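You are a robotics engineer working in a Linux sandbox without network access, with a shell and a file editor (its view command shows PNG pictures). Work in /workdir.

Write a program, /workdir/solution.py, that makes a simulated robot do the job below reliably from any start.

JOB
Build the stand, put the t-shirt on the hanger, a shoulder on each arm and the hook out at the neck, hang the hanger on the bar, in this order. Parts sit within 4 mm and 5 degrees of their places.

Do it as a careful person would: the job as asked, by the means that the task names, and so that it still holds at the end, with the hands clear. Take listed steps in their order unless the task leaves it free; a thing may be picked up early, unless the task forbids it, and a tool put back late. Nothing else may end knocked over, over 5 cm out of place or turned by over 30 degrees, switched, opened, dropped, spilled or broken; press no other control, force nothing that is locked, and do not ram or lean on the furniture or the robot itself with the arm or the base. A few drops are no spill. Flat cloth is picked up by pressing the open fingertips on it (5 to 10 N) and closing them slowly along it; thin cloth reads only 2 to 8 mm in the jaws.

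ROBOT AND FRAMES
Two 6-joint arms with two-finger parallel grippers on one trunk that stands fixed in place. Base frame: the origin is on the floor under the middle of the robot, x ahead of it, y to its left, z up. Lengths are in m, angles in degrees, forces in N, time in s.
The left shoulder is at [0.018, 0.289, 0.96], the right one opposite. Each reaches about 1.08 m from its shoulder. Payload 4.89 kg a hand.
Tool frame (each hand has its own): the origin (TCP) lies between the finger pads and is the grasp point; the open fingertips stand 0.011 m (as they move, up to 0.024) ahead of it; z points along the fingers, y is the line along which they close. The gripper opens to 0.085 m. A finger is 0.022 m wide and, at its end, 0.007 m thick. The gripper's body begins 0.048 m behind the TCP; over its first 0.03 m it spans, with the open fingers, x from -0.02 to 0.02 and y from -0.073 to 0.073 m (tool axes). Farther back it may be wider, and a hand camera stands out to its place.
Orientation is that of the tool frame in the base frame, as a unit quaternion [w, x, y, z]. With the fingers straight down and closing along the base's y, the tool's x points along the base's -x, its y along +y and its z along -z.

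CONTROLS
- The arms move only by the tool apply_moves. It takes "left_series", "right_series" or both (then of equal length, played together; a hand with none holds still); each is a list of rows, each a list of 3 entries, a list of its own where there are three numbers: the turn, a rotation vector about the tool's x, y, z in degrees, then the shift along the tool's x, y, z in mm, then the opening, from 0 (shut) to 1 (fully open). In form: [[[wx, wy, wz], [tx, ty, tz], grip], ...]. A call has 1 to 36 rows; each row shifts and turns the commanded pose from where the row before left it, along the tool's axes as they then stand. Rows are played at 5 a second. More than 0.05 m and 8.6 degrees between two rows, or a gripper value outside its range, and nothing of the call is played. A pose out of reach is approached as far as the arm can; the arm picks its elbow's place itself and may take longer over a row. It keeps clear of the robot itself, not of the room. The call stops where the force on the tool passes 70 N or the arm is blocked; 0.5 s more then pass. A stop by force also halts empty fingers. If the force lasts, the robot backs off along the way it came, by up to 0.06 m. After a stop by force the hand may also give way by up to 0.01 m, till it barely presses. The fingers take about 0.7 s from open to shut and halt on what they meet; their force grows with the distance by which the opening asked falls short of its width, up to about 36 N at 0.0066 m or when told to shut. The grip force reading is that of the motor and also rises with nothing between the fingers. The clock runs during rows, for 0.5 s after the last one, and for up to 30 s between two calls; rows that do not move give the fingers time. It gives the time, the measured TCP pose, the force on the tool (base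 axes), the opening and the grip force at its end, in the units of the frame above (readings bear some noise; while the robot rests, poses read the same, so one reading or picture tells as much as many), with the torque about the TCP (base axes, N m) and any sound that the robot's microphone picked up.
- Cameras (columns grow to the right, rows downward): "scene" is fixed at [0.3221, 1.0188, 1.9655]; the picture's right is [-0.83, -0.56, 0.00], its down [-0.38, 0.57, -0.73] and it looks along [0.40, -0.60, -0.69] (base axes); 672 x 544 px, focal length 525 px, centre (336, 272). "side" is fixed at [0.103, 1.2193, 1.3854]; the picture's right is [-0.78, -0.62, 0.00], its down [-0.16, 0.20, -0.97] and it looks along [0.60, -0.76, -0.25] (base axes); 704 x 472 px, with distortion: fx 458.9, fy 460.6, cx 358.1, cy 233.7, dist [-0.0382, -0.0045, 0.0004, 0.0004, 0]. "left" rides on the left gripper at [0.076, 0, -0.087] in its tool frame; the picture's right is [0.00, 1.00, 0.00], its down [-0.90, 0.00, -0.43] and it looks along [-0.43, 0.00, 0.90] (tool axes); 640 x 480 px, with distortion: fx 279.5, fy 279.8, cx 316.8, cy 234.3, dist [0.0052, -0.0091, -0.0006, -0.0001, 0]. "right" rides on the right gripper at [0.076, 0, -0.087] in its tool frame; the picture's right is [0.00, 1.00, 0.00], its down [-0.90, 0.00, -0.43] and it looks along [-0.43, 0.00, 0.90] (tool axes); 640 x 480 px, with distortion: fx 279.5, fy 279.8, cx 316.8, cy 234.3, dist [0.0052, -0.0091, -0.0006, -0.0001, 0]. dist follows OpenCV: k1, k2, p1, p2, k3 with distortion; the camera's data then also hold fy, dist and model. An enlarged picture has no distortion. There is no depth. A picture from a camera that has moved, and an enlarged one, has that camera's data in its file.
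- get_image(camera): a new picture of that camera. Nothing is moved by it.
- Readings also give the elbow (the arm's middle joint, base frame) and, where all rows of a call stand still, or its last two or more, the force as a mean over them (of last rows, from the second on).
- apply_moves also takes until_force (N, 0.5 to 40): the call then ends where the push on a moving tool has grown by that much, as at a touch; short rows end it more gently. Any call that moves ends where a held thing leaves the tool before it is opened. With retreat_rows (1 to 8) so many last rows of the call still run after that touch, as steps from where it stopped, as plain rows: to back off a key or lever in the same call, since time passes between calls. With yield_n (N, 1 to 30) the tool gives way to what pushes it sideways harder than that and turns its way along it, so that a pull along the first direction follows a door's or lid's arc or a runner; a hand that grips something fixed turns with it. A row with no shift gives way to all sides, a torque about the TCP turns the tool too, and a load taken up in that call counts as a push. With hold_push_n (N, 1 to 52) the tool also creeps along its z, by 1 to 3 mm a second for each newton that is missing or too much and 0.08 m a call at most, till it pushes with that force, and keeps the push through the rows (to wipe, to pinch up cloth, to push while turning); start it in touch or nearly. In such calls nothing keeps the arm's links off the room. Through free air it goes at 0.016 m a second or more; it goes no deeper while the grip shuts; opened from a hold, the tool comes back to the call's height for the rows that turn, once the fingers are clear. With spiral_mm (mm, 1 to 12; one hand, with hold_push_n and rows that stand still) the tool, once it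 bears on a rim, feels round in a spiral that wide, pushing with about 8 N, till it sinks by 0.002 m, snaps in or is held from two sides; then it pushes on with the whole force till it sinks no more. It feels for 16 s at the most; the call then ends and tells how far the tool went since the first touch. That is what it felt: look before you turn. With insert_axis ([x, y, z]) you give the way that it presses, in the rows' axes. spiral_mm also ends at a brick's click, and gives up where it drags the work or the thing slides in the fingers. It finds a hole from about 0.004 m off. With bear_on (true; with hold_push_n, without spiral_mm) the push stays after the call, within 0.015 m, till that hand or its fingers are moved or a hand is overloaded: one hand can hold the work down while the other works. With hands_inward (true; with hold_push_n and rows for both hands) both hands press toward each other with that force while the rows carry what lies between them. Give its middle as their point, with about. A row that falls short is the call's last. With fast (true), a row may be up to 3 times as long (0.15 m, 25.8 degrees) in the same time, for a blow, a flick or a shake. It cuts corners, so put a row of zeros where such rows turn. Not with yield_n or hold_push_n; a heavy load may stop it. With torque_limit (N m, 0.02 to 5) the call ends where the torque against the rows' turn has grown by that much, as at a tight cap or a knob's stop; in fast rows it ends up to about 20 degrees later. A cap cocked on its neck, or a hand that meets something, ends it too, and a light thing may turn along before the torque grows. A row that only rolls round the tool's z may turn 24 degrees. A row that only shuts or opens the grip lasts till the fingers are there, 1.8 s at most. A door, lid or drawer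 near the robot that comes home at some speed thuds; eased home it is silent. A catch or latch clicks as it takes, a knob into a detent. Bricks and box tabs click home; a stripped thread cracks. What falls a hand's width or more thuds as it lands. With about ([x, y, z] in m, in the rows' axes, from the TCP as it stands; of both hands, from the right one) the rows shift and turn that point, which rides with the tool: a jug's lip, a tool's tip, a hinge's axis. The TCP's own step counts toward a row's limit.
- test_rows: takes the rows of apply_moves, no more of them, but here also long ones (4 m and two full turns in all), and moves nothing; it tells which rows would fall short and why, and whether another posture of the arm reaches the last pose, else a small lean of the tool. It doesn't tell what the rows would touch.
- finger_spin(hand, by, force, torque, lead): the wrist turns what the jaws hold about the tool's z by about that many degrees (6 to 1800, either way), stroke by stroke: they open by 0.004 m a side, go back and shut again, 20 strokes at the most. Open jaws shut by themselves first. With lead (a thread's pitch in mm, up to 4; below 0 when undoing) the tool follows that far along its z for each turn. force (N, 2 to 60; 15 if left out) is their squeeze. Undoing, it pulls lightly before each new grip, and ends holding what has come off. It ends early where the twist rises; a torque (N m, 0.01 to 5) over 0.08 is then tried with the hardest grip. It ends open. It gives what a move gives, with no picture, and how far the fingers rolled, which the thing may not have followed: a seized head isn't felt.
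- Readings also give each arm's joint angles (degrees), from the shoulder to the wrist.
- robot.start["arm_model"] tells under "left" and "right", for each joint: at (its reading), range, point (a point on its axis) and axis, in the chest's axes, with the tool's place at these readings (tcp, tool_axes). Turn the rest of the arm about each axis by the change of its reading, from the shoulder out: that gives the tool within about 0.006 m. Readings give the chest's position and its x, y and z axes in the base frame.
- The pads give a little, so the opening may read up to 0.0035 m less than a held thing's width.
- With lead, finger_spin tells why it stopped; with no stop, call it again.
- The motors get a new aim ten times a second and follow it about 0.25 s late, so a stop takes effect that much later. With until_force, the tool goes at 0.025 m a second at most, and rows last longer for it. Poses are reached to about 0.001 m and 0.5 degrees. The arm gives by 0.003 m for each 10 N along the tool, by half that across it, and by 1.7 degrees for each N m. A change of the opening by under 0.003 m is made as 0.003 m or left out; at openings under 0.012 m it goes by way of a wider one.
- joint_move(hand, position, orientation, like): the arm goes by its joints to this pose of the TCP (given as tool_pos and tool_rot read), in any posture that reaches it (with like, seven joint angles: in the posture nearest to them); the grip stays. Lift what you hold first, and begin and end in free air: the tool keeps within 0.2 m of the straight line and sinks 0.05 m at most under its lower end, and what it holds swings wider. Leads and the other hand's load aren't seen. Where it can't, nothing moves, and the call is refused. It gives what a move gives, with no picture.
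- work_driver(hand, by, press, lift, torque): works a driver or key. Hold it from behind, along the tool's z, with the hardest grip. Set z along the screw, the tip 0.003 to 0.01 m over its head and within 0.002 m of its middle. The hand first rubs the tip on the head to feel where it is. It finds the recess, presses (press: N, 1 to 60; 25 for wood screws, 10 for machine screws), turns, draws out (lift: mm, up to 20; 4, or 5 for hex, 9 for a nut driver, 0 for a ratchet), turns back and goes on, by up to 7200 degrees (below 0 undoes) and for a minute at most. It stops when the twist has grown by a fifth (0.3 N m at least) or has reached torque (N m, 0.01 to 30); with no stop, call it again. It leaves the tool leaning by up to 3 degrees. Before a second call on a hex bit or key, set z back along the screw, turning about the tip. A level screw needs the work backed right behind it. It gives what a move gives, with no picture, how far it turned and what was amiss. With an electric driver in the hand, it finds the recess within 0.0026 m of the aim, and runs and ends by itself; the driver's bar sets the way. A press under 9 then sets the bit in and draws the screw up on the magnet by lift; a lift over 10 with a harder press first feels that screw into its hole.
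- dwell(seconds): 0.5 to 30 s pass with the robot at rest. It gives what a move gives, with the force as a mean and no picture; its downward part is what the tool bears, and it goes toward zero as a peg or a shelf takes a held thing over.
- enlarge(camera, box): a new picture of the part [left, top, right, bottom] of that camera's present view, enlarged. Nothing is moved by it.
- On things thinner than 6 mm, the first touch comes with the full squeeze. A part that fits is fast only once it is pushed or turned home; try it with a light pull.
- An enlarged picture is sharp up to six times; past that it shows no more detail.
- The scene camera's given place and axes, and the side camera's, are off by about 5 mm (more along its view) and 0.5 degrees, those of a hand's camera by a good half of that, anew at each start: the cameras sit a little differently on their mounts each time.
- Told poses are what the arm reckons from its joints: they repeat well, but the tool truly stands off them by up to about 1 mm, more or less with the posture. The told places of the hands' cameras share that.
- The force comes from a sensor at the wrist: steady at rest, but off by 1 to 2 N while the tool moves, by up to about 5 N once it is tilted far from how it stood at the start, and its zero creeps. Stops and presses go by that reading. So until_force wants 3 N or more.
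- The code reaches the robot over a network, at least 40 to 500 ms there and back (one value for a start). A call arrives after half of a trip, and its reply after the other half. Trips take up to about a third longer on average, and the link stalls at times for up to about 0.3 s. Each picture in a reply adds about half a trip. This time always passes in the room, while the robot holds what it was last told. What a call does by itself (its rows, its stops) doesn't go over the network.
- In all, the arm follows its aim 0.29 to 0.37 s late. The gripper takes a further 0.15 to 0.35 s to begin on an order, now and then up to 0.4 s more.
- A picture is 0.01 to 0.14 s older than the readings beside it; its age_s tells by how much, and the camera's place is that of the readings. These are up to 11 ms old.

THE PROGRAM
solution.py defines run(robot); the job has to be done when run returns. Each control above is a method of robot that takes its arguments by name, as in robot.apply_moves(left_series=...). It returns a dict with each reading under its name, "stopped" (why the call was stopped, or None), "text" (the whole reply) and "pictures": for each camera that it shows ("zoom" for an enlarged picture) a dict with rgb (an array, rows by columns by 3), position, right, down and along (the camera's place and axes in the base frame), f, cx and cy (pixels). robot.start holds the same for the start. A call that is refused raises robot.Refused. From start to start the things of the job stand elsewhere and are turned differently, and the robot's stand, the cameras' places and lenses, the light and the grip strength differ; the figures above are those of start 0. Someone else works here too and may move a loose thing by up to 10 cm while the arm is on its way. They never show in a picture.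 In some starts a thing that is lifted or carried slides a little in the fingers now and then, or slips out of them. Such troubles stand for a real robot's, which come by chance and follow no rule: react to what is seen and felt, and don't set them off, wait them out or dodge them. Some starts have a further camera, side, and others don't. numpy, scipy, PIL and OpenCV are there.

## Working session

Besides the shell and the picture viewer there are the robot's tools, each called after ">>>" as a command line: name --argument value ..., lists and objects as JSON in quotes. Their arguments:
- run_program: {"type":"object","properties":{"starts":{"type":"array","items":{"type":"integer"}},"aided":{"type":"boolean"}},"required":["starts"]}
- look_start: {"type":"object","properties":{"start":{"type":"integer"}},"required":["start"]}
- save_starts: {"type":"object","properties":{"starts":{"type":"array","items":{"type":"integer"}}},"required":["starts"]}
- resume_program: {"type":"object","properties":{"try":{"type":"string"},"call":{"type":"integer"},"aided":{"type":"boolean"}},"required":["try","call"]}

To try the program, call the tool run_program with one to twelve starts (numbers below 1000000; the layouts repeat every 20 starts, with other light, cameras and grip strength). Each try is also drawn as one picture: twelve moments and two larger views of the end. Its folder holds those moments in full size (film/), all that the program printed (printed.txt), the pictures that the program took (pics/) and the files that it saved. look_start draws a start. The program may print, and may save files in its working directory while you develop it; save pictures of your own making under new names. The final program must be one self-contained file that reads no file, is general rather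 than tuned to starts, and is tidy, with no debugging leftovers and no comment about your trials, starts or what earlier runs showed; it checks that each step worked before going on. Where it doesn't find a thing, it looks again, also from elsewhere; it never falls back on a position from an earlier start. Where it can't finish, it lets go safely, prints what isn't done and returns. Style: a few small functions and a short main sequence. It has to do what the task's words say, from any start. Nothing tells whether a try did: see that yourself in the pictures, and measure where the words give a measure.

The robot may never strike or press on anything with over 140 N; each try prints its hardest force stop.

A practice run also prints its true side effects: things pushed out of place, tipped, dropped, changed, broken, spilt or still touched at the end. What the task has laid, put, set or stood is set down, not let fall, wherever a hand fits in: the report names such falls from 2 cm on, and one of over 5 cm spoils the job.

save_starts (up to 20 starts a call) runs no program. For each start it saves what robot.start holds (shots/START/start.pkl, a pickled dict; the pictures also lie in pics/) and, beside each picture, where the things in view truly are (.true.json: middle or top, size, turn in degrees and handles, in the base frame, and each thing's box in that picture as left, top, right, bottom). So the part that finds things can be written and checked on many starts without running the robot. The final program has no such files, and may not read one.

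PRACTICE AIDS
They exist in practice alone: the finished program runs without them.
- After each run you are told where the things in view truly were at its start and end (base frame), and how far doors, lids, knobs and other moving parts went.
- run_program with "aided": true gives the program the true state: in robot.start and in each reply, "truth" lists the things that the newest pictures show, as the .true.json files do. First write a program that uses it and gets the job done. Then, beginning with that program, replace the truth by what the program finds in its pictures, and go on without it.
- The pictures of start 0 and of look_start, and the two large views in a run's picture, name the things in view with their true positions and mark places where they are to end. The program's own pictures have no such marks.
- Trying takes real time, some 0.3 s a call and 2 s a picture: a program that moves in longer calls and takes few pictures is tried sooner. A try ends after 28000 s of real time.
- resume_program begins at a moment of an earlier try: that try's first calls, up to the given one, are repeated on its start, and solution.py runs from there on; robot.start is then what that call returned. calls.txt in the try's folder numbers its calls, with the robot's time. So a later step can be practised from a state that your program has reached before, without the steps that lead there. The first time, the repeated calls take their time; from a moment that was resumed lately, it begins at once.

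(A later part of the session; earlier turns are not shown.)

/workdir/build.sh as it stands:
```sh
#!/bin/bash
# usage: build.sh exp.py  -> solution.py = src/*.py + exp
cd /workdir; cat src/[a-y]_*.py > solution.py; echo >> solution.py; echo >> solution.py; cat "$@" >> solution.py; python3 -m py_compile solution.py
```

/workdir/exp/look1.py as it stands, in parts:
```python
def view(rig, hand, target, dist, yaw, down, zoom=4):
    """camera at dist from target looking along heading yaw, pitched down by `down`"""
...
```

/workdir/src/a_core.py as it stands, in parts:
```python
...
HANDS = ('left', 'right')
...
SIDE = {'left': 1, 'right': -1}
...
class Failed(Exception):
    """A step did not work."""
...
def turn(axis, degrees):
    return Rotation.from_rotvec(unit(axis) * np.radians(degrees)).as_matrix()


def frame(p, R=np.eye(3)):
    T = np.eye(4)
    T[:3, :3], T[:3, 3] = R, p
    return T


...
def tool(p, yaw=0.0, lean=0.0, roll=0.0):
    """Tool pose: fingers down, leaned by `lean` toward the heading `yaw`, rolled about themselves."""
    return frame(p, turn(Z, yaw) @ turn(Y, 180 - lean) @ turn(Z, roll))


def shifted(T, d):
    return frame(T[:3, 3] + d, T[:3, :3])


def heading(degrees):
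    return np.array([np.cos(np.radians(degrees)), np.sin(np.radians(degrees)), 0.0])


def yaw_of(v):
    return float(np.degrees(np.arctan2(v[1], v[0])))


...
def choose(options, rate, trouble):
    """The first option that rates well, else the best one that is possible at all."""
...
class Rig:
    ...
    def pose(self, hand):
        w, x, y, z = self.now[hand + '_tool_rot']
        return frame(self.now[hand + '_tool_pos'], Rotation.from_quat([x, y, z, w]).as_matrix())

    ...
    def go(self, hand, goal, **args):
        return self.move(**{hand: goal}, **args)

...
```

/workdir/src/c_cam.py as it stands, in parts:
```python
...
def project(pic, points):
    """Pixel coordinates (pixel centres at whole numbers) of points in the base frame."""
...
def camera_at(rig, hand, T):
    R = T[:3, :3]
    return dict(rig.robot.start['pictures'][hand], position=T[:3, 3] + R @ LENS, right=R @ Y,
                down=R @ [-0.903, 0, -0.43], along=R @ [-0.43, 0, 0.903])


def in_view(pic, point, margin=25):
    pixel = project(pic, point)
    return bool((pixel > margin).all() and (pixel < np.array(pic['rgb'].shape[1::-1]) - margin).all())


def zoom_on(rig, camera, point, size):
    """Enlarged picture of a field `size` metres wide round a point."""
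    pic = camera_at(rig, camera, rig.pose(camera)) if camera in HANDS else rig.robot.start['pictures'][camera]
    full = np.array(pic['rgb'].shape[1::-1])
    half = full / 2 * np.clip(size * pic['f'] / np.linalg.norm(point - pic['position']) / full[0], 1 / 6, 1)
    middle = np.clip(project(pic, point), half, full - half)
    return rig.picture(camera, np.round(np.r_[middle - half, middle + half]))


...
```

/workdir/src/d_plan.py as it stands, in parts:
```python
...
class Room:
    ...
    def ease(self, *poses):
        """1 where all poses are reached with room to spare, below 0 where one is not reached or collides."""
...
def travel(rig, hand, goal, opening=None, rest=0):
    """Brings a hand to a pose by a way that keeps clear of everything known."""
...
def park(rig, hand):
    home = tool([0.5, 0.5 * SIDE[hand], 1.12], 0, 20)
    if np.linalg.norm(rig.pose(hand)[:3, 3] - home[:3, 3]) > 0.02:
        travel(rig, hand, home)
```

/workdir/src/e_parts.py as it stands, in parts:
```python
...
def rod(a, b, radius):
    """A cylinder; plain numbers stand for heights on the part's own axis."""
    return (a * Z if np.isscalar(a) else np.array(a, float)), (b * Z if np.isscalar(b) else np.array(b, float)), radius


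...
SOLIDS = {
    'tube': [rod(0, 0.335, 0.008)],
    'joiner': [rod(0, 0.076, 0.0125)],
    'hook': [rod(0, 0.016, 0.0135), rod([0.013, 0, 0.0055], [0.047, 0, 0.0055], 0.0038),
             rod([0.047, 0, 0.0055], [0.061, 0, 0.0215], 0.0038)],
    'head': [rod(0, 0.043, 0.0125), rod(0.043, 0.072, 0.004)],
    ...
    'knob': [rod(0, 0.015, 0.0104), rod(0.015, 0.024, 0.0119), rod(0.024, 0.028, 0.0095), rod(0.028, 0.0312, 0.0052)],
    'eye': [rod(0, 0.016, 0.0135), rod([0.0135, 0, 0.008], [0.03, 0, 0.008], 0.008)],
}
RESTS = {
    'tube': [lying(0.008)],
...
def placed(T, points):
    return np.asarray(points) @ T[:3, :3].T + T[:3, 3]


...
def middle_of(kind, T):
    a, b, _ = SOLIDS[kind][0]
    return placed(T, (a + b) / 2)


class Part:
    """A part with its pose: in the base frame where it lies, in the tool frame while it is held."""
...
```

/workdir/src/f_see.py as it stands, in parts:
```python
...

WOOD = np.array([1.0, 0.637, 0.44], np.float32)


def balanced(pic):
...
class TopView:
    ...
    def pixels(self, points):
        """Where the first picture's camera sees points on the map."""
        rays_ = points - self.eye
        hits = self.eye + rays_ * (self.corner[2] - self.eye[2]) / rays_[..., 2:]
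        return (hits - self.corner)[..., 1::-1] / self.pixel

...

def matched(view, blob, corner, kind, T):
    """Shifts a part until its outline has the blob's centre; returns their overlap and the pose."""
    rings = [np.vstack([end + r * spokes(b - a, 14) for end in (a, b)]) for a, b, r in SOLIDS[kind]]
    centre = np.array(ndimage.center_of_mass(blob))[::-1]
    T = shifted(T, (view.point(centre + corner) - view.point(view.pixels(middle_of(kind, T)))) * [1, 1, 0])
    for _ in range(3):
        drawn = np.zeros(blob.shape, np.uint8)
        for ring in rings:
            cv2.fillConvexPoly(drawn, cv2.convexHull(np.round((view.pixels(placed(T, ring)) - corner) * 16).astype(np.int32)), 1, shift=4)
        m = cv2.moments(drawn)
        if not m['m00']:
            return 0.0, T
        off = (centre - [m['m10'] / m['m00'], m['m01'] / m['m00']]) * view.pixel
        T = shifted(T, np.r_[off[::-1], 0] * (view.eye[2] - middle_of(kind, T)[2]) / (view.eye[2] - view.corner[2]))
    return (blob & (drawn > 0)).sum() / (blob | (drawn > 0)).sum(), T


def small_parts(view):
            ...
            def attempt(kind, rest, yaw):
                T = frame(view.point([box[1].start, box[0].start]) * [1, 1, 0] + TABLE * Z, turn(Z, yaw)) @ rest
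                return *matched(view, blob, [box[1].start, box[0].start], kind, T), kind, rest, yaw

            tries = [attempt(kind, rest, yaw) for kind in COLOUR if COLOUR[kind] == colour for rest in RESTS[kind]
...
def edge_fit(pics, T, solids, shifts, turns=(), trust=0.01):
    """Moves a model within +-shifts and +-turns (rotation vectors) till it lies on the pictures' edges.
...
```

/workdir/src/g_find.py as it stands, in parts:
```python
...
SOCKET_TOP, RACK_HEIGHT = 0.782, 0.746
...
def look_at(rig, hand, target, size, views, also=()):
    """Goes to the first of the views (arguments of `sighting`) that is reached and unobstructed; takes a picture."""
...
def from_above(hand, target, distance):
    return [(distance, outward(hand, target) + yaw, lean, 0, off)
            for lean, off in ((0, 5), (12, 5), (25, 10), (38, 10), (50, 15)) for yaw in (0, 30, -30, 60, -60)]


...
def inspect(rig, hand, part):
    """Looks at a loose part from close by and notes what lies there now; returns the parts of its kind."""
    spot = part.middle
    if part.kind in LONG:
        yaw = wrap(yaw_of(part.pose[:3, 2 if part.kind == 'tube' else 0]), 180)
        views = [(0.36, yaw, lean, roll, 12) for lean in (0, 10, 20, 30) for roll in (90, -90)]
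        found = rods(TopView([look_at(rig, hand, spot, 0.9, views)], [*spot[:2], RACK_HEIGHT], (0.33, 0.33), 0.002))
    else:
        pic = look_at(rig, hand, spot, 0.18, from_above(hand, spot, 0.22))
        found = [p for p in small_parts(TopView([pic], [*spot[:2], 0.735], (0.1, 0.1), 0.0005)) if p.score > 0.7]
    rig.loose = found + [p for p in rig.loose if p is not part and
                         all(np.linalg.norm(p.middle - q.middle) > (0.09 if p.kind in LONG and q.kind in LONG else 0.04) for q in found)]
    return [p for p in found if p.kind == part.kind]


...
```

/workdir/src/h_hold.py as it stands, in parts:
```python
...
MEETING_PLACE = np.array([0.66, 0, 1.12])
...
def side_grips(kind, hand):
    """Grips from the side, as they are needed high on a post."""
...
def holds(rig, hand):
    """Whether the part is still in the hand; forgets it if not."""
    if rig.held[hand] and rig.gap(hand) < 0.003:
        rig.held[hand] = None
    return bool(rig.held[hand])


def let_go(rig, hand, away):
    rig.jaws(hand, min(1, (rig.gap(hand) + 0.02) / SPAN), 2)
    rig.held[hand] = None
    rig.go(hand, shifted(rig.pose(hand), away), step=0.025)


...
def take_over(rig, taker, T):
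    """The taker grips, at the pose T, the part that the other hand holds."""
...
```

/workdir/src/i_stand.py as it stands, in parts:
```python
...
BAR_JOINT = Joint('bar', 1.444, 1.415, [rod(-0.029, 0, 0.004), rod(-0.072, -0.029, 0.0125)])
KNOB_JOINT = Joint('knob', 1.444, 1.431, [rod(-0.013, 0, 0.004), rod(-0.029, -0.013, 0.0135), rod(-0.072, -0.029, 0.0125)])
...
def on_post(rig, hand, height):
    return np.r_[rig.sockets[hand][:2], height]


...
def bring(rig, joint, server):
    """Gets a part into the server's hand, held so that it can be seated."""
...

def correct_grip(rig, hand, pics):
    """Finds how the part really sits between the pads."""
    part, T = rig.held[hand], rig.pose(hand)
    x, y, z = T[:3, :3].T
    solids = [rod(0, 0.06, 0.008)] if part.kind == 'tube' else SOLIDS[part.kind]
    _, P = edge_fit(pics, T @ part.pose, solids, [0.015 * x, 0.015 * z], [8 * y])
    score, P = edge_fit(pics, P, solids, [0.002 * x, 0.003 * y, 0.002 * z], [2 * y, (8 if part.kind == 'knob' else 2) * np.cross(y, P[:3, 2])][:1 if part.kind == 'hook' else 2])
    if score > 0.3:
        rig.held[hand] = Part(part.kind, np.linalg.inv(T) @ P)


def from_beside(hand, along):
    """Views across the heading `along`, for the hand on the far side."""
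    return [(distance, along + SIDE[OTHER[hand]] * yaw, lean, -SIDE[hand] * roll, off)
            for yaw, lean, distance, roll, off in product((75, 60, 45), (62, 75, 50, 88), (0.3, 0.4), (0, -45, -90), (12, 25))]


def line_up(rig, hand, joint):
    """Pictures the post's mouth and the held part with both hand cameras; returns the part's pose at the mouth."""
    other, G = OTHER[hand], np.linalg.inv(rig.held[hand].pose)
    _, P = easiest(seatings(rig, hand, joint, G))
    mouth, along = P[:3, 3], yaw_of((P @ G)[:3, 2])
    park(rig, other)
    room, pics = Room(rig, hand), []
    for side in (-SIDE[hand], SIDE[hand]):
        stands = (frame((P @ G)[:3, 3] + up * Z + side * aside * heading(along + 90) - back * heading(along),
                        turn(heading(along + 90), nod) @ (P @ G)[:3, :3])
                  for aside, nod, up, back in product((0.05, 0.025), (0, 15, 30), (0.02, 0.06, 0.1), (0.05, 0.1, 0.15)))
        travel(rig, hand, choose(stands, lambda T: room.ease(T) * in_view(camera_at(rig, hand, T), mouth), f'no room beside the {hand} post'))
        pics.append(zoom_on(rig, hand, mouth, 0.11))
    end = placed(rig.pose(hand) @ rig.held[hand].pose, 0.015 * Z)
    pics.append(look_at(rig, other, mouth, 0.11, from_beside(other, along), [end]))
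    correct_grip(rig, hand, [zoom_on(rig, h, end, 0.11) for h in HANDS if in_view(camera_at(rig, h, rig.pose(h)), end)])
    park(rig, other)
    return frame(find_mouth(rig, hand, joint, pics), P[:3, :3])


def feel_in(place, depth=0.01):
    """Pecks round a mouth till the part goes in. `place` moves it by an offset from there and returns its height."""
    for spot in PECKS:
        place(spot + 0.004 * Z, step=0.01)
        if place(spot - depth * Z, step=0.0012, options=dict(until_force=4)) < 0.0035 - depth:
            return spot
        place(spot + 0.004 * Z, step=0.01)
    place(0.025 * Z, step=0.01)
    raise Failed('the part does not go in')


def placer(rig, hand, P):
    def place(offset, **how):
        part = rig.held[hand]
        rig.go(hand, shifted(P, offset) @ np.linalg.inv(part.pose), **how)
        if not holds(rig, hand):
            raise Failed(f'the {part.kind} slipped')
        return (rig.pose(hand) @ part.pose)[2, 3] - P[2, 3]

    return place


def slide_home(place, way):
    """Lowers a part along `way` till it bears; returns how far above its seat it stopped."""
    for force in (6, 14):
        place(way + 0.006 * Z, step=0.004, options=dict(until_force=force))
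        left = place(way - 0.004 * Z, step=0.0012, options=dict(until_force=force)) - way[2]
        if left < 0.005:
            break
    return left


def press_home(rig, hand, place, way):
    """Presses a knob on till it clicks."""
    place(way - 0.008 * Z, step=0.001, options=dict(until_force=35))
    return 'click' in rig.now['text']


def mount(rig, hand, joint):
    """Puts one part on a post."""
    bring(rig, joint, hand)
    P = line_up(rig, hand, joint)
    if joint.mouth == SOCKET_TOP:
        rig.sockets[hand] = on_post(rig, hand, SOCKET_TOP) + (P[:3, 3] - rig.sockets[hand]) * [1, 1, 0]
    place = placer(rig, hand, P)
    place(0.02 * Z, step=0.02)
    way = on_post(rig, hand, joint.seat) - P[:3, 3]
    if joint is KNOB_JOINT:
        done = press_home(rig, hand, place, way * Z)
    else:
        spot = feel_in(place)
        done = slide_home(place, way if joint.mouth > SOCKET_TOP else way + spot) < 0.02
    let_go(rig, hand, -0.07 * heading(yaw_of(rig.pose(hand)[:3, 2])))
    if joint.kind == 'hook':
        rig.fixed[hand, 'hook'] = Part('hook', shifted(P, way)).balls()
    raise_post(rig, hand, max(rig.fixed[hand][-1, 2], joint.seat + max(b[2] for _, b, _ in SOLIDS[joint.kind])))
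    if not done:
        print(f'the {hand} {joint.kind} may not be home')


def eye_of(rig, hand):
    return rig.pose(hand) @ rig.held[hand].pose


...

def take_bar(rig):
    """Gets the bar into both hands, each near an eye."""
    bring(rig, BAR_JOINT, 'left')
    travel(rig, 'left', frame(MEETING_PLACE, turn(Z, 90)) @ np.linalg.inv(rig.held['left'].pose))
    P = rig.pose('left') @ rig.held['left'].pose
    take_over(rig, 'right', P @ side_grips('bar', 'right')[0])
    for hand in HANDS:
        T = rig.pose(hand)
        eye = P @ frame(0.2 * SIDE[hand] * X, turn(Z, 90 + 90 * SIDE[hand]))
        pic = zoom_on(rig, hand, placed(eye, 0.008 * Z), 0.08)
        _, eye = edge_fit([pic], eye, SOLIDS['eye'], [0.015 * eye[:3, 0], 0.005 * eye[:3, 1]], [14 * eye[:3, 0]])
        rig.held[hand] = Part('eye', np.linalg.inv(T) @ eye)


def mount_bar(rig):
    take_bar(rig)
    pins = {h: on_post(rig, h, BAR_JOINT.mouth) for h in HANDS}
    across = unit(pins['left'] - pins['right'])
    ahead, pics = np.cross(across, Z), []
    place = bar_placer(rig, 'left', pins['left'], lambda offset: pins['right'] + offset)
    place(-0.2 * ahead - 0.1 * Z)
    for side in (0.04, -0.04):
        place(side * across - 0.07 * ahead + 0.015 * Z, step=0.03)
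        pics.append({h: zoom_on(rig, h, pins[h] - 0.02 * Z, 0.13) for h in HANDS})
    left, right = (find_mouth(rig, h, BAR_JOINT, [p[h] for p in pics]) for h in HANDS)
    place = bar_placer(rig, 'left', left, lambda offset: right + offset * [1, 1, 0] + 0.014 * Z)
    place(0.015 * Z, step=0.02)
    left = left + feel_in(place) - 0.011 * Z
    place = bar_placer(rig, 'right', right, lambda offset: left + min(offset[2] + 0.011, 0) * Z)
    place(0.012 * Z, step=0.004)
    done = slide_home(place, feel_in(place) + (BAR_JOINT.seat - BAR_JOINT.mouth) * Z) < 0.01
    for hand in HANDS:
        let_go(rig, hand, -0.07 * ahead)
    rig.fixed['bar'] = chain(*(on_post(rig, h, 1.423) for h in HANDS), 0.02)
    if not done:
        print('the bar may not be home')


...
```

View /tmp/m1.png

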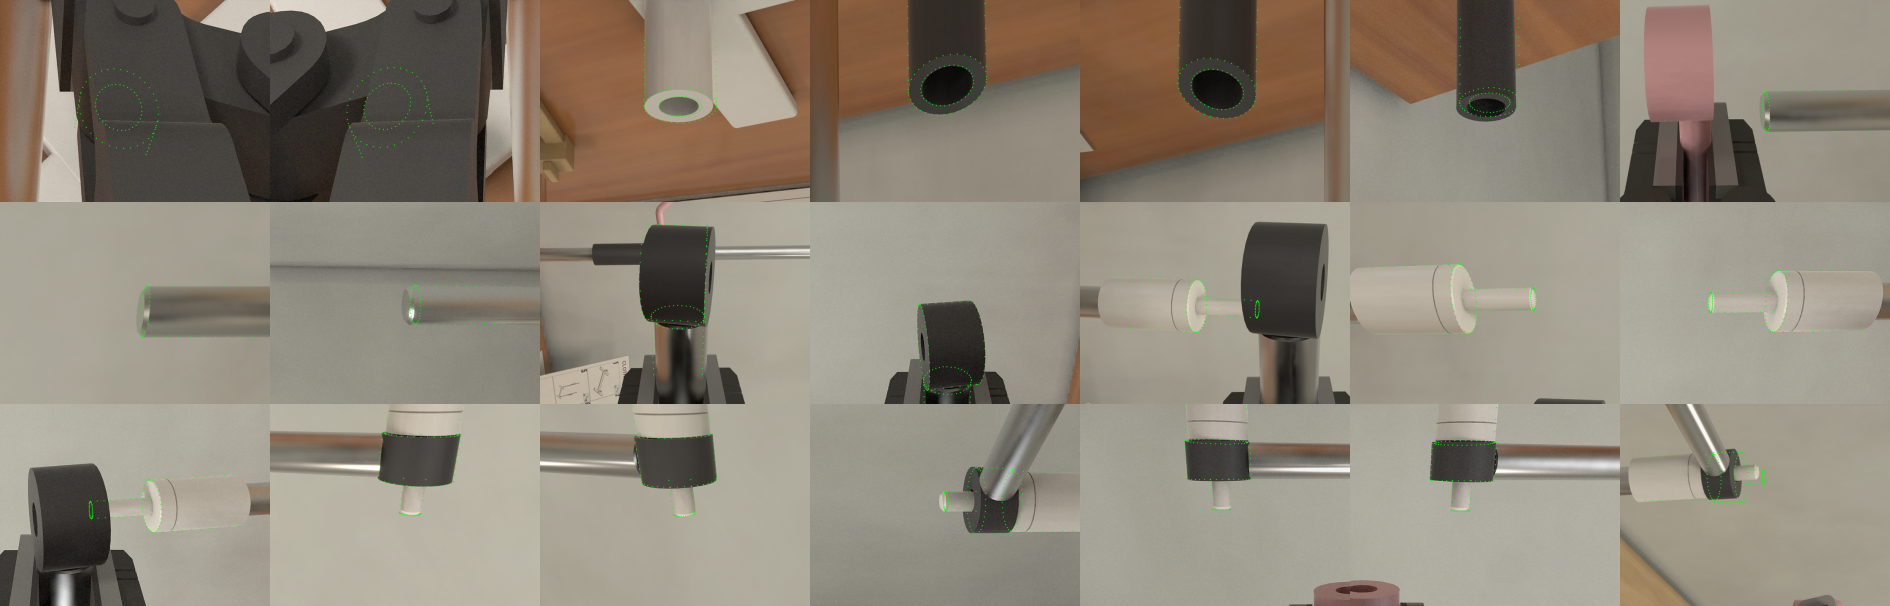

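```bash
cd /workdir && python3 - <<'E'
def sub(f,a,b):
    s=open(f).read(); assert a in s,(f,a); open(f,'w').write(s.replace(a,b))
def block(f,start,end,new):
    s=open(f).read(); a=s.index(start); b=s.index(end,a) if end else len(s); open(f,'w').write(s[:a]+new+s[b:])
# camera: own gripper hides the bottom of the picture
block('src/c_cam.py','def in_view','def zoom_on','''def in_view(pic, point):
    """Whether a hand camera shows a point, and not behind the gripper's body."""
    u, v = project(pic, point)
    return bool(25 < u < 615 and 25 < v < 350)


''')
sub('src/e_parts.py',"""    'eye': [rod(0, 0.016, 0.0135), rod([0.0135, 0, 0.008], [0.03, 0, 0.008], 0.008)],
}
""","""    'eye': [rod(0, 0.016, 0.0135)],
}
# The edges by which a held part's first end is seen.
ENDS = {
    'tube': [rod(0.03, 0, 0.008)],
    'joiner': [rod(0.03, 0, 0.0125)],
    'hook': [rod(0.016, 0, 0.0135), rod(0, 0.016, 0.0135)],
    'head': [rod(0.02, 0, 0.0125), rod(0.0001, 0, 0.0085), rod(0.045, 0.072, 0.004)],
    'knob': [rod(0.012, 0, 0.0104), rod(0.0001, 0, 0.004)],
}
""")
# joiner: the wall may mirror the table
sub('src/f_see.py','def matched(view, blob, corner, kind, T):','def matched(view, blob, corner, solids, T):')
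sub('src/f_see.py','for a, b, r in SOLIDS[kind]]\n    centre','for a, b, r in solids]\n    middle = (solids[0][0] + solids[0][1]) / 2\n    centre')
sub('src/f_see.py','view.pixels(middle_of(kind, T))','view.pixels(placed(T, middle))')
sub('src/f_see.py','(view.eye[2] - middle_of(kind, T)[2])','(view.eye[2] - placed(T, middle)[2])')
sub('src/f_see.py','''                return *matched(view, blob, [box[1].start, box[0].start], kind, T), kind, rest, yaw
''','''                shapes = [SOLIDS[kind]] + ([JOINER_TOP] if kind == 'joiner' and rest[2, 2] > 0.9 else [])
                return *max((matched(view, blob, [box[1].start, box[0].start], shape, T) for shape in shapes), key=lambda m: m[0]), kind, rest, yaw
''')
sub('src/f_see.py','''WOOD = np.array([1.0, 0.637, 0.44], np.float32)
''','''WOOD = np.array([1.0, 0.637, 0.44], np.float32)
JOINER_TOP = [rod(0.075, 0.076, 0.0125)]  # seen from above, a joiner's wall mirrors the table
''')
sub('src/g_find.py','''if p.score > 0.7]
''','''if p.score > 0.66]
        found = [Part(p.kind, edge_fit([pic], p.pose, [rod(0.06, 0.076, 0.0125)], [0.012 * X, 0.012 * Y])[1], p.score)
                 if p.kind == 'joiner' and p.pose[2, 2] > 0.9 else p for p in found]
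''')
f='src/i_stand.py'
block(f,'def correct_grip','def from_beside','''def correct_grip(rig, hand, pics):
    """Finds how the part really sits between the pads."""
    part, T = rig.held[hand], rig.pose(hand)
    x, y, z = T[:3, :3].T
    score, P = edge_fit(pics, T @ part.pose, ENDS[part.kind], [0.014 * x, 0.003 * y, 0.014 * z], trust=0.03)
    if part.kind == 'tube':
        axis = placed(T, 0.004 * Z) - P[:3, 3]
        P = frame(P[:3, 3], Rotation.align_vectors([axis], [P[:3, 2]])[0].as_matrix() @ P[:3, :3])
    if score > 0.3:
        rig.held[hand] = Part(part.kind, np.linalg.inv(T) @ P)


''')
block(f,'    for side in (-SIDE[hand], SIDE[hand]):\n        stands','    park(rig, other)\n    return frame(find_mouth','''    for side in (-SIDE[hand], SIDE[hand]):
        stands = (frame((P @ G)[:3, 3] + up * Z + side * aside * heading(along + 90) - back * heading(along),
                        turn(heading(along + 90), nod) @ (P @ G)[:3, :3])
                  for aside, nod, up, back in product((0.05, 0.025), (0, 15, 30), (0.02, 0.06, 0.1), (0.05, 0.1, 0.15)))
        travel(rig, hand, choose(stands, lambda T: room.ease(T) * (1 if in_view(camera_at(rig, hand, T), mouth) else 0.5), f'no room beside the {hand} post'))
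        if in_view(camera_at(rig, hand, rig.pose(hand)), mouth):
            pics.append(zoom_on(rig, hand, mouth, 0.11))
    end = placed(rig.pose(hand) @ rig.held[hand].pose, 0.015 * Z)
    pics.append(look_at(rig, other, mouth, 0.11, from_beside(other, along), [end]))
    correct_grip(rig, hand, [zoom_on(rig, h, end, 0.11) for h in HANDS if in_view(camera_at(rig, h, rig.pose(h)), end)])
    if len(pics) == 1:
        pics.append(look_at(rig, other, mouth, 0.11, from_above(other, mouth, 0.25) + from_beside(other, along)))
''')
block(f,'def placer','def mount(','''def placer(rig, hand, P):
    G = np.linalg.inv(rig.held[hand].pose)

    def place(offset, **how):
        rig.go(hand, shifted(P, offset) @ G, **how)
        return (rig.pose(hand) @ np.linalg.inv(G))[2, 3] - P[2, 3]

    return place


def slide_home(place, way):
    """Lowers a part along `way` till it bears; returns how far above its seat it stopped."""
    for force in (6, 14):
        place(way + 0.006 * Z, step=0.004, options=dict(until_force=force))
        left = place(way - 0.004 * Z, step=0.0012, options=dict(until_force=force)) - way[2]
        if left < 0.005:
            break
    return left


def press_on(rig, hand, goal):
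    """Presses toward a pose, harder each time; tells whether something snapped home."""
    for force in (32, 18):
        rig.go(hand, goal, step=0.001, options=dict(until_force=force))
        if 'snap' in rig.now['text']:
            return True
    return False


def press_from_above(rig, hand, top):
    """Presses on a knob with the side of the shut fingers."""
    T = tool(top + 0.011 * Z, yaw_of(rig.pose(hand)[:3, 2]), 90)
    rig.go(hand, shifted(T, 0.015 * Z - 0.07 * T[:3, 2]), rest=2, grips={hand: 0})
    rig.go(hand, shifted(T, 0.015 * Z))
    done = press_on(rig, hand, shifted(T, -0.016 * Z))
    rig.go(hand, [shifted(T, 0.02 * Z), shifted(T, 0.02 * Z - 0.07 * T[:3, 2])], step=0.02)
    return done


''')
block(f,'    place = placer(rig, hand, P)\n','    if joint.kind == \'hook\':','''    place = placer(rig, hand, P)
    place(0.02 * Z, step=0.02)
    spot = feel_in(place, 0.006 if joint is KNOB_JOINT else 0.01)
    if not holds(rig, hand):
        raise Failed(f'the {joint.kind} slipped')
    way = on_post(rig, hand, joint.seat) - P[:3, 3]
    if joint is KNOB_JOINT:
        done = press_on(rig, hand, shifted(rig.pose(hand), -0.02 * Z))
    else:
        done = slide_home(place, way if joint.mouth > SOCKET_TOP else way + spot) < 0.02
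    let_go(rig, hand, -0.07 * heading(yaw_of(rig.pose(hand)[:3, 2])))
    if joint is KNOB_JOINT and not done:
        done = press_from_above(rig, hand, P[:3, 3] + spot + 0.018 * Z)
''')
sub(f,"< 0.0035 - depth:","< -0.62 * depth:")
block(f,'def take_bar','def mount_bar','''def find_eye(rig, hand, bar):
    """The pose of the held bar's eye on a hand's side."""
    eye = bar @ frame(0.2 * SIDE[hand] * X, turn(Z, 90 + 90 * SIDE[hand]))
    pic = zoom_on(rig, hand, placed(eye, 0.008 * Z), 0.11)
    return edge_fit([pic], eye, ENDS['hook'], [0.025 * eye[:3, 0], 0.005 * eye[:3, 1]], [14 * eye[:3, 0]])[1]


def take_bar(rig):
    """Gets the bar into both hands, each near an eye."""
    bring(rig, BAR_JOINT, 'left')
    travel(rig, 'left', frame(MEETING_PLACE, turn(Z, 90)) @ np.linalg.inv(rig.held['left'].pose))
    eyes = {'left': find_eye(rig, 'left', eye_of(rig, 'left'))}
    bar = eyes['left'] @ frame(0.2 * X, turn(Z, 180))
    rig.held['left'] = Part('bar', np.linalg.inv(rig.pose('left')) @ bar)
    take_over(rig, 'right', frame(bar[:3, 3], turn(Z, 90)) @ side_grips('bar', 'right')[0])
    for hand in HANDS:
        rig.held[hand] = Part('eye', np.linalg.inv(rig.pose(hand)) @ find_eye(rig, hand, bar))


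''')
sub(f,"    eyes = {'left': find_eye(rig, 'left', eye_of(rig, 'left'))}\n    bar = eyes['left'] @ frame(0.2 * X, turn(Z, 180))","    bar = find_eye(rig, 'left', eye_of(rig, 'left')) @ frame(0.2 * X, turn(Z, 180))")
E
cat dev/patch.py dev/fake.py exp/as0.py | head -100
```

```text
NAMES={'joiner':'tube joiner','hook':'side hook','head':'post head','knob':'end knob','tube':'steel tube','bar':'top bar'}
def true_parts(th):
    out=[]
    for kind,name in NAMES.items():
        for t in th:
            if t['name']!=name: continue
            c=np.array(t['centre']); y=t['yaw']
            if kind=='tube': T=frame(c,turn(Z,wrap(y+90,180)))@frame(-0.1675*X,turn(Y,90))
            elif kind=='bar': T=frame(c-0.008*Z,turn(Z,y))
            elif kind=='hook': T=frame([*(c-0.025*heading(y))[:2],TABLE],turn(Z,y))@RESTS[kind][0]
            elif kind=='knob': T=frame([*(c+0.016*heading(y))[:2],TABLE],turn(Z,y+180))@RESTS[kind][0]
            else: T=frame([*c[:2],TABLE])
            out.append(Part(kind,T))
    return out
class _V:
    def __init__(s,*a): s.share={'cloth':np.zeros((9,9))}
    def figure(s,*a): return 0,0
    def peak(s,*a):
        b=[t for t in TH if t['name']=='rail base'][0]; return 1,frame([*b['centre'][:2],0.732],turn(Z,b['yaw']+180))
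    def point(s,p): c=[t for t in TH if t['name']=='t-shirt'][0]['centre']; return np.array([[c[0]+a,c[1]+b,0.732] for a in (-.05,0,.05) for b in (-.06,0,.06)])
TopView=_V
_survey=survey; _inspect=inspect
def survey(rig,attempt=0):
    global TH,small_parts,rods
    TH=rig.robot.start['truth']; parts=rig.loose or true_parts(TH)
    small_parts=lambda v:[p for p in rig.loose or parts if p.kind not in LONG]; rods=lambda v:[p for p in rig.loose or parts if p.kind in LONG]
    _survey(rig,attempt)
def edge_fit(pics,T,*a): return 1,T
class _F: cost=0
def _ls(f,x,**a): r=_F(); r.x=x; return r
class optimize: least_squares=staticmethod(_ls)
def clear_of(*a): return None
_co=close_on
def close_on(rig,hand,kind,T):
    rig.robot.width[hand]=0.0075 if kind=='hook' and abs(rig.pose(hand)[2,2])<0.5 else WIDTH[kind]
    _co(rig,hand,kind,T)
    G=np.linalg.inv(rig.held[hand].pose); print(f'{kind[:2]}{hand[0].upper()}{G[2,3]*1000:.0f}/{np.degrees(np.arccos(np.clip(-G[2,2],-1,1))):.0f}'+('r' if G[2,0]>0.5 else ''),end=' ')
_sd=set_down
def set_down(rig,hand): print('RELAY',end=' '); _sd(rig,hand)
def press_home(*a): return True
"""kinematic dry run of solution.py: python3 dev/fake.py START"""
import sys,pickle,json,glob,numpy as np,os,time
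src=open('/workdir/solution.py').read(); G={}; exec(compile(src,'solution.py','exec'),G)
from scipy.spatial.transform import Rotation
os.makedirs('/tmp/fk',exist_ok=True); os.chdir('/tmp/fk')
if os.path.exists('log.txt'): os.remove('log.txt')
G['keep']=lambda *a: None
if os.path.exists('/workdir/dev/patch.py'): exec(open('/workdir/dev/patch.py').read(),G)
class Fake:
    class Refused(Exception): pass
    def __init__(s,n):
        s.n=n
        s.start=pickle.load(open(f'/workdir/shots/{n}/start.pkl','rb'))
        th={}
        for f in glob.glob(f'/workdir/shots/{n}/pics/*.true.json'):
            for x in json.load(open(f))['things']: th[(x['name'],tuple(x['centre']))]=x
        s.start['truth']=list(th.values()); s.now=dict(s.start); s.now['text']=''
        for t in s.start['truth']:
            if t['name']=='t-shirt': t['neck']=[0.627,0.178,1.085]
        s.T={h:G['Rig'](s).pose(h) for h in ('left','right')}; s.calls=0; s.width={'left':0.002,'right':0.002}
    def apply_moves(s,**a):
        s.calls+=1
        for h in s.T:
            for w,t,g in a.get(h+'_series',[]):
                assert np.linalg.norm(w)<8.6*(3 if a.get('fast') else 1)+1e-6 and np.linalg.norm(t)<50*(3 if a.get('fast') else 1)+1e-6
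                s.T[h]=s.T[h]@G['frame'](np.array(t)/1000,Rotation.from_rotvec(np.radians(w)).as_matrix())
                s.now[h+'_finger_gap']=max(s.width[h],g*0.085)
            if a.get(h+'_series') and a.get('insert_axis'): s.T[h]=s.T[h]@G['frame'](np.array(a['insert_axis'])*G.get('SINK',0.013))
            q=G['joints_for'](h,s.T[h])
            if G['slack'](q)<0: sys.stderr.write(f'{s.n} {h} t={s.now["clock"]} bad {q}\n')
            x,y,z,w=Rotation.from_matrix(s.T[h][:3,:3]).as_quat()
            s.now[h+'_tool_rot']=[w,x,y,z]; s.now[h+'_tool_pos']=list(s.T[h][:3,3])
            if q is not None: s.now[h+'_joint angles']=list(np.insert(q,2,0))
        s.now['clock']=round(s.now['clock']+0.7+0.2*max(len(a.get(h+'_series',[])) for h in s.T),1)
        return dict(s.now)
    def dwell(s,seconds): s.now['clock']+=seconds; return dict(s.now)
    def get_image(s,camera): return dict(s.now,pictures=s.start['pictures'])
    def enlarge(s,camera,box): return dict(s.now,pictures={'zoom':s.start['pictures'][camera]})
np.set_printoptions(precision=3,suppress=True,linewidth=200)
for n in sys.argv[1:]:
    import io,contextlib,traceback
    buf=io.StringIO(); r=Fake(int(n)); t0=time.time()
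    try:
        with contextlib.redirect_stdout(buf): G['run'](r)
        print(n,'ok',r.now['clock'],'calls',r.calls,'cpu',round(time.time()-t0),buf.getvalue()[-600:])
    except Exception as e:
        print(n,buf.getvalue()[-600:]); tb=traceback.extract_tb(e.__traceback__); print(" > ".join(f"{f.name}:{f.lineno}" for f in tb[1:]), repr(e)[:200])
def run(robot):
    build_stand(Rig(robot))
```

```bash
cd /workdir && sed -i 's/def edge_fit(pics,T,\*a): return 1,T/def edge_fit(pics,T,*a,**k): return 1,T/' dev/patch.py && ./build.sh exp/dev.py exp/as0.py && nproc && time (seq 0 19 | OMP_NUM_THREADS=1 xargs -P 8 -n 1 python3 dev/fake.py 2>&1 | sort -n | cut -c1-330 | sed 's/the [a-z]* knob may not be home//')
```

```text
2




















0 ok 805.2 calls 296 cpu 23 tuL167/60 tuR127/60 joL60/40 joR60/40 tuR127/60 tuL187/60 tuR127/60 hoR27/20 hoL5/90 hoL27/20 hoR5/90 heR49/15 heL15/90 heL49/15 heR15/90 baR12/0 baL8/90 baR8/90 knL16/90 
knR16/90 
knR16/90 
knR16/90 
knR16/90 
knR16/90 
knR16/90 
knR16/90 
knR16/90 
knR16/90 
knR16/90 
knR16/90 
knR16/90 
knR16/90 
knR16/90 
knR16/90 
knR16/90 
knR16/90 
knR16/90 
knR20/75 
knR20/75 
1 ok 814.7 calls 305 cpu 29 tuR127/60 tuL187/60 tuR127/60 joL60/40 joR60/40 tuR127/60 tuL187/60 tuR127/60 hoR27/20 hoL5/90 hoL25/0 hoR6/90 heR49/15 heL15/90 heL49/15 heR15/90 baR12/0 baL8/90 baR8/90 knL16/90 
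2 ok 816.9 calls 305 cpu 27 tuR127/60 tuL187/60 tuR127/60 joL60/40 joR60/40 tuR127/60 tuL187/60 tuR127/60 hoR27/20 hoL5/90 hoL27/20 hoR6/90 heR49/15 heL15/90 heL49/15 heR15/90 baR12/0 baL8/90 baR8/90 knL16/90 
3 ok 794.8 calls 298 cpu 23 tuL207/60 tuR127/60 joL60/40 joR60/40 tuR127/60 tuL187/60 tuR127/60 hoR27/20 hoL6/90 hoL27/20 hoR6/90 heR49/15 heL15/90 heL49/15 heR15/90 baR12/0 baL8/90 baR8/90 knL16/90 
4 ok 828.2 calls 314 cpu 25 tuR127/60 tuL187/60 tuR127/60 joL60/40 joR60/40 tuR127/60 tuL187/60 tuR127/60 hoL27/20 RELAY hoR27/20 hoL6/90 hoL27/20 hoR6/90 heR49/15 heL15/90 heL49/15 heR15/90 baR12/0 baL8/90 baR8/90 knL16/90 
5 ok 808.3 calls 303 cpu 29 tuR112/60 tuL167/60 tuR112/60 joL60/40 joR60/40 tuR127/60 tuL187/60 tuR127/60 hoR27/20 hoL6/90 hoL27/20 hoR6/90 heR49/15 heL15/90 heL49/15 heR15/90 baR12/0 baL8/90 baR8/90 knL16/90 
6 left t=652.7 bad [ 18.396  56.393   7.635 154.028 113.396 -90.143]
6 ok 805.5 calls 303 cpu 25 tuR127/60 tuL187/60 tuR127/60 joL60/40 joR60/40 tuR127/60 tuL187/60 tuR127/60 hoR25/0 hoL5/90 hoL27/20 hoR5/90 heR49/15 heL15/90 heL49/15 heR15/90 baR12/0 baL8/90 baR8/90 knL16/90 
7 ok 827.8 calls 304 cpu 26 tuR127/60 tuL187/60 tuR127/60 joL60/40 joR60/40 tuR127/60 tuL187/60 tuR127/60 hoR25/0 hoL5/90 hoL27/20 hoR5/90 heR49/15 heL15/90 heL49/15 heR15/90 baR12/0 baL8/90 baR8/90 knL16/90 
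8 ok 810.7 calls 303 cpu 28 tuR127/60 tuL187/60 tuR127/60 joL60/40 joR60/40 tuR127/60 tuL187/60 tuR127/60 hoR27/20 hoL5/90 hoL25/0 hoR5/90 heR49/15 heL15/90 heL49/15 heR15/90 baR12/0 baL8/90 baR8/90 knL16/90 
9 ok 796.4 calls 302 cpu 26 tuR127/60 tuL187/60 tuR127/60 joL60/40 joR60/40 tuR127/60 tuL187/60 tuR127/60 hoR27/20 hoL6/90 hoL27/20 hoR5/90 heR49/15 heL15/90 heL49/15 heR15/90 baR12/0 baL8/90 baR8/90 knL16/90 
10 ok 800.9 calls 301 cpu 25 tuR127/60 tuL187/60 tuR127/60 joL60/40 joR60/40 tuR127/60 tuL187/60 tuR127/60 hoR27/20 hoL5/90 hoL27/20 hoR6/90 heR49/15 heL15/90 heL49/15 heR15/90 baR12/0 baL8/90 baR8/90 knL16/90 
11 ok 781.8 calls 294 cpu 25 tuL187/60 tuR127/60 joL60/40 joR60/40 tuR127/60 tuL187/60 tuR127/60 hoR27/20 hoL6/90 hoL27/20 hoR5/90 heR49/15 heL15/90 heL49/15 heR15/90 baR12/0 baL8/90 baR8/90 knL20/75 
12 ok 791.9 calls 301 cpu 26 tuR127/60 tuL187/60 tuR127/60 joL60/40 joR60/40 tuR127/60 tuL187/60 tuR127/60 hoR27/20 hoL6/90 hoL27/20 hoR6/90 heR49/15 heL15/90 heL49/15 heR15/90 baR12/0 baL8/90 baR8/90 knL16/90 
13 ok 800.6 calls 302 cpu 31 tuR126/75 tuL187/60 tuR205/90 joL60/40 joR60/40 tuR126/75 tuL187/60 tuR126/75 hoR27/20 hoL6/90 hoL27/20 hoR6/90 heR49/15 heL15/90 heL49/15 heR15/90 baR12/0 baL8/90 baR8/90 knL16/90 
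14 ok 800.6 calls 296 cpu 24 tuL207/60 tuR112/60 joL60/40 joR60/40 tuR127/60 tuL187/60 tuR127/60 hoR25/0 hoL5/90 hoL27/20 hoR6/90 heR49/15 heL15/90 heL49/15 heR15/90 baR12/0 baL8/90 baR8/90 knL16/90 
15 ok 793.6 calls 302 cpu 25 tuR127/60 tuL187/60 tuR127/60 joL60/40 joR60/40 tuR127/60 tuL187/60 tuR127/60 hoR27/20 hoL6/90 hoL27/20 hoR5/90 heR49/15 heL15/90 heL49/15 heR15/90 baR12/0 baL8/90 baR8/90 knL16/90 
16 ok 777.8 calls 294 cpu 12 tuL207/60 tuR127/60 joL60/40 joR60/40 tuR127/60 tuL187/60 tuR127/60 hoR25/0 hoL5/90 hoL27/20 hoR5/90 heR49/15 heL15/90 heL49/15 heR15/90 baR12/0 baL8/90 baR8/90 knL16/90 
17 ok 802.7 calls 303 cpu 13 tuR127/60 tuL187/60 tuR127/60 joL60/40 joR60/40 tuR127/60 tuL187/60 tuR127/60 hoR27/20 hoL6/90 hoL27/20 hoR5/90 heR49/15 heL15/90 heL49/15 heR15/90 baR12/0 baL8/90 baR8/90 knL16/90 
18 ok 787.9 calls 301 cpu 12 tuR127/60 tuL187/60 tuR127/60 joL60/40 joR60/40 tuR127/60 tuL187/60 tuR127/60 hoR27/20 hoL5/90 hoL27/20 hoR5/90 heR49/15 heL15/90 heL49/15 heR15/90 baR12/0 baL8/90 baR8/90 knL16/90 
19 ok 816.4 calls 302 cpu 15 tuR111/75 tuL167/60 tuR146/75r joL60/40 joR60/40 tuR126/75 tuL187/60 tuR126/75 hoR25/0 hoL6/90 hoL27/20 hoR5/90 heR49/15 heL15/90 heL49/15 heR15/90 baR12/0 baL8/90 baR8/90 knL16/90 
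real	1m14.241s
user	2m15.038s
sys	0m1.672s
```

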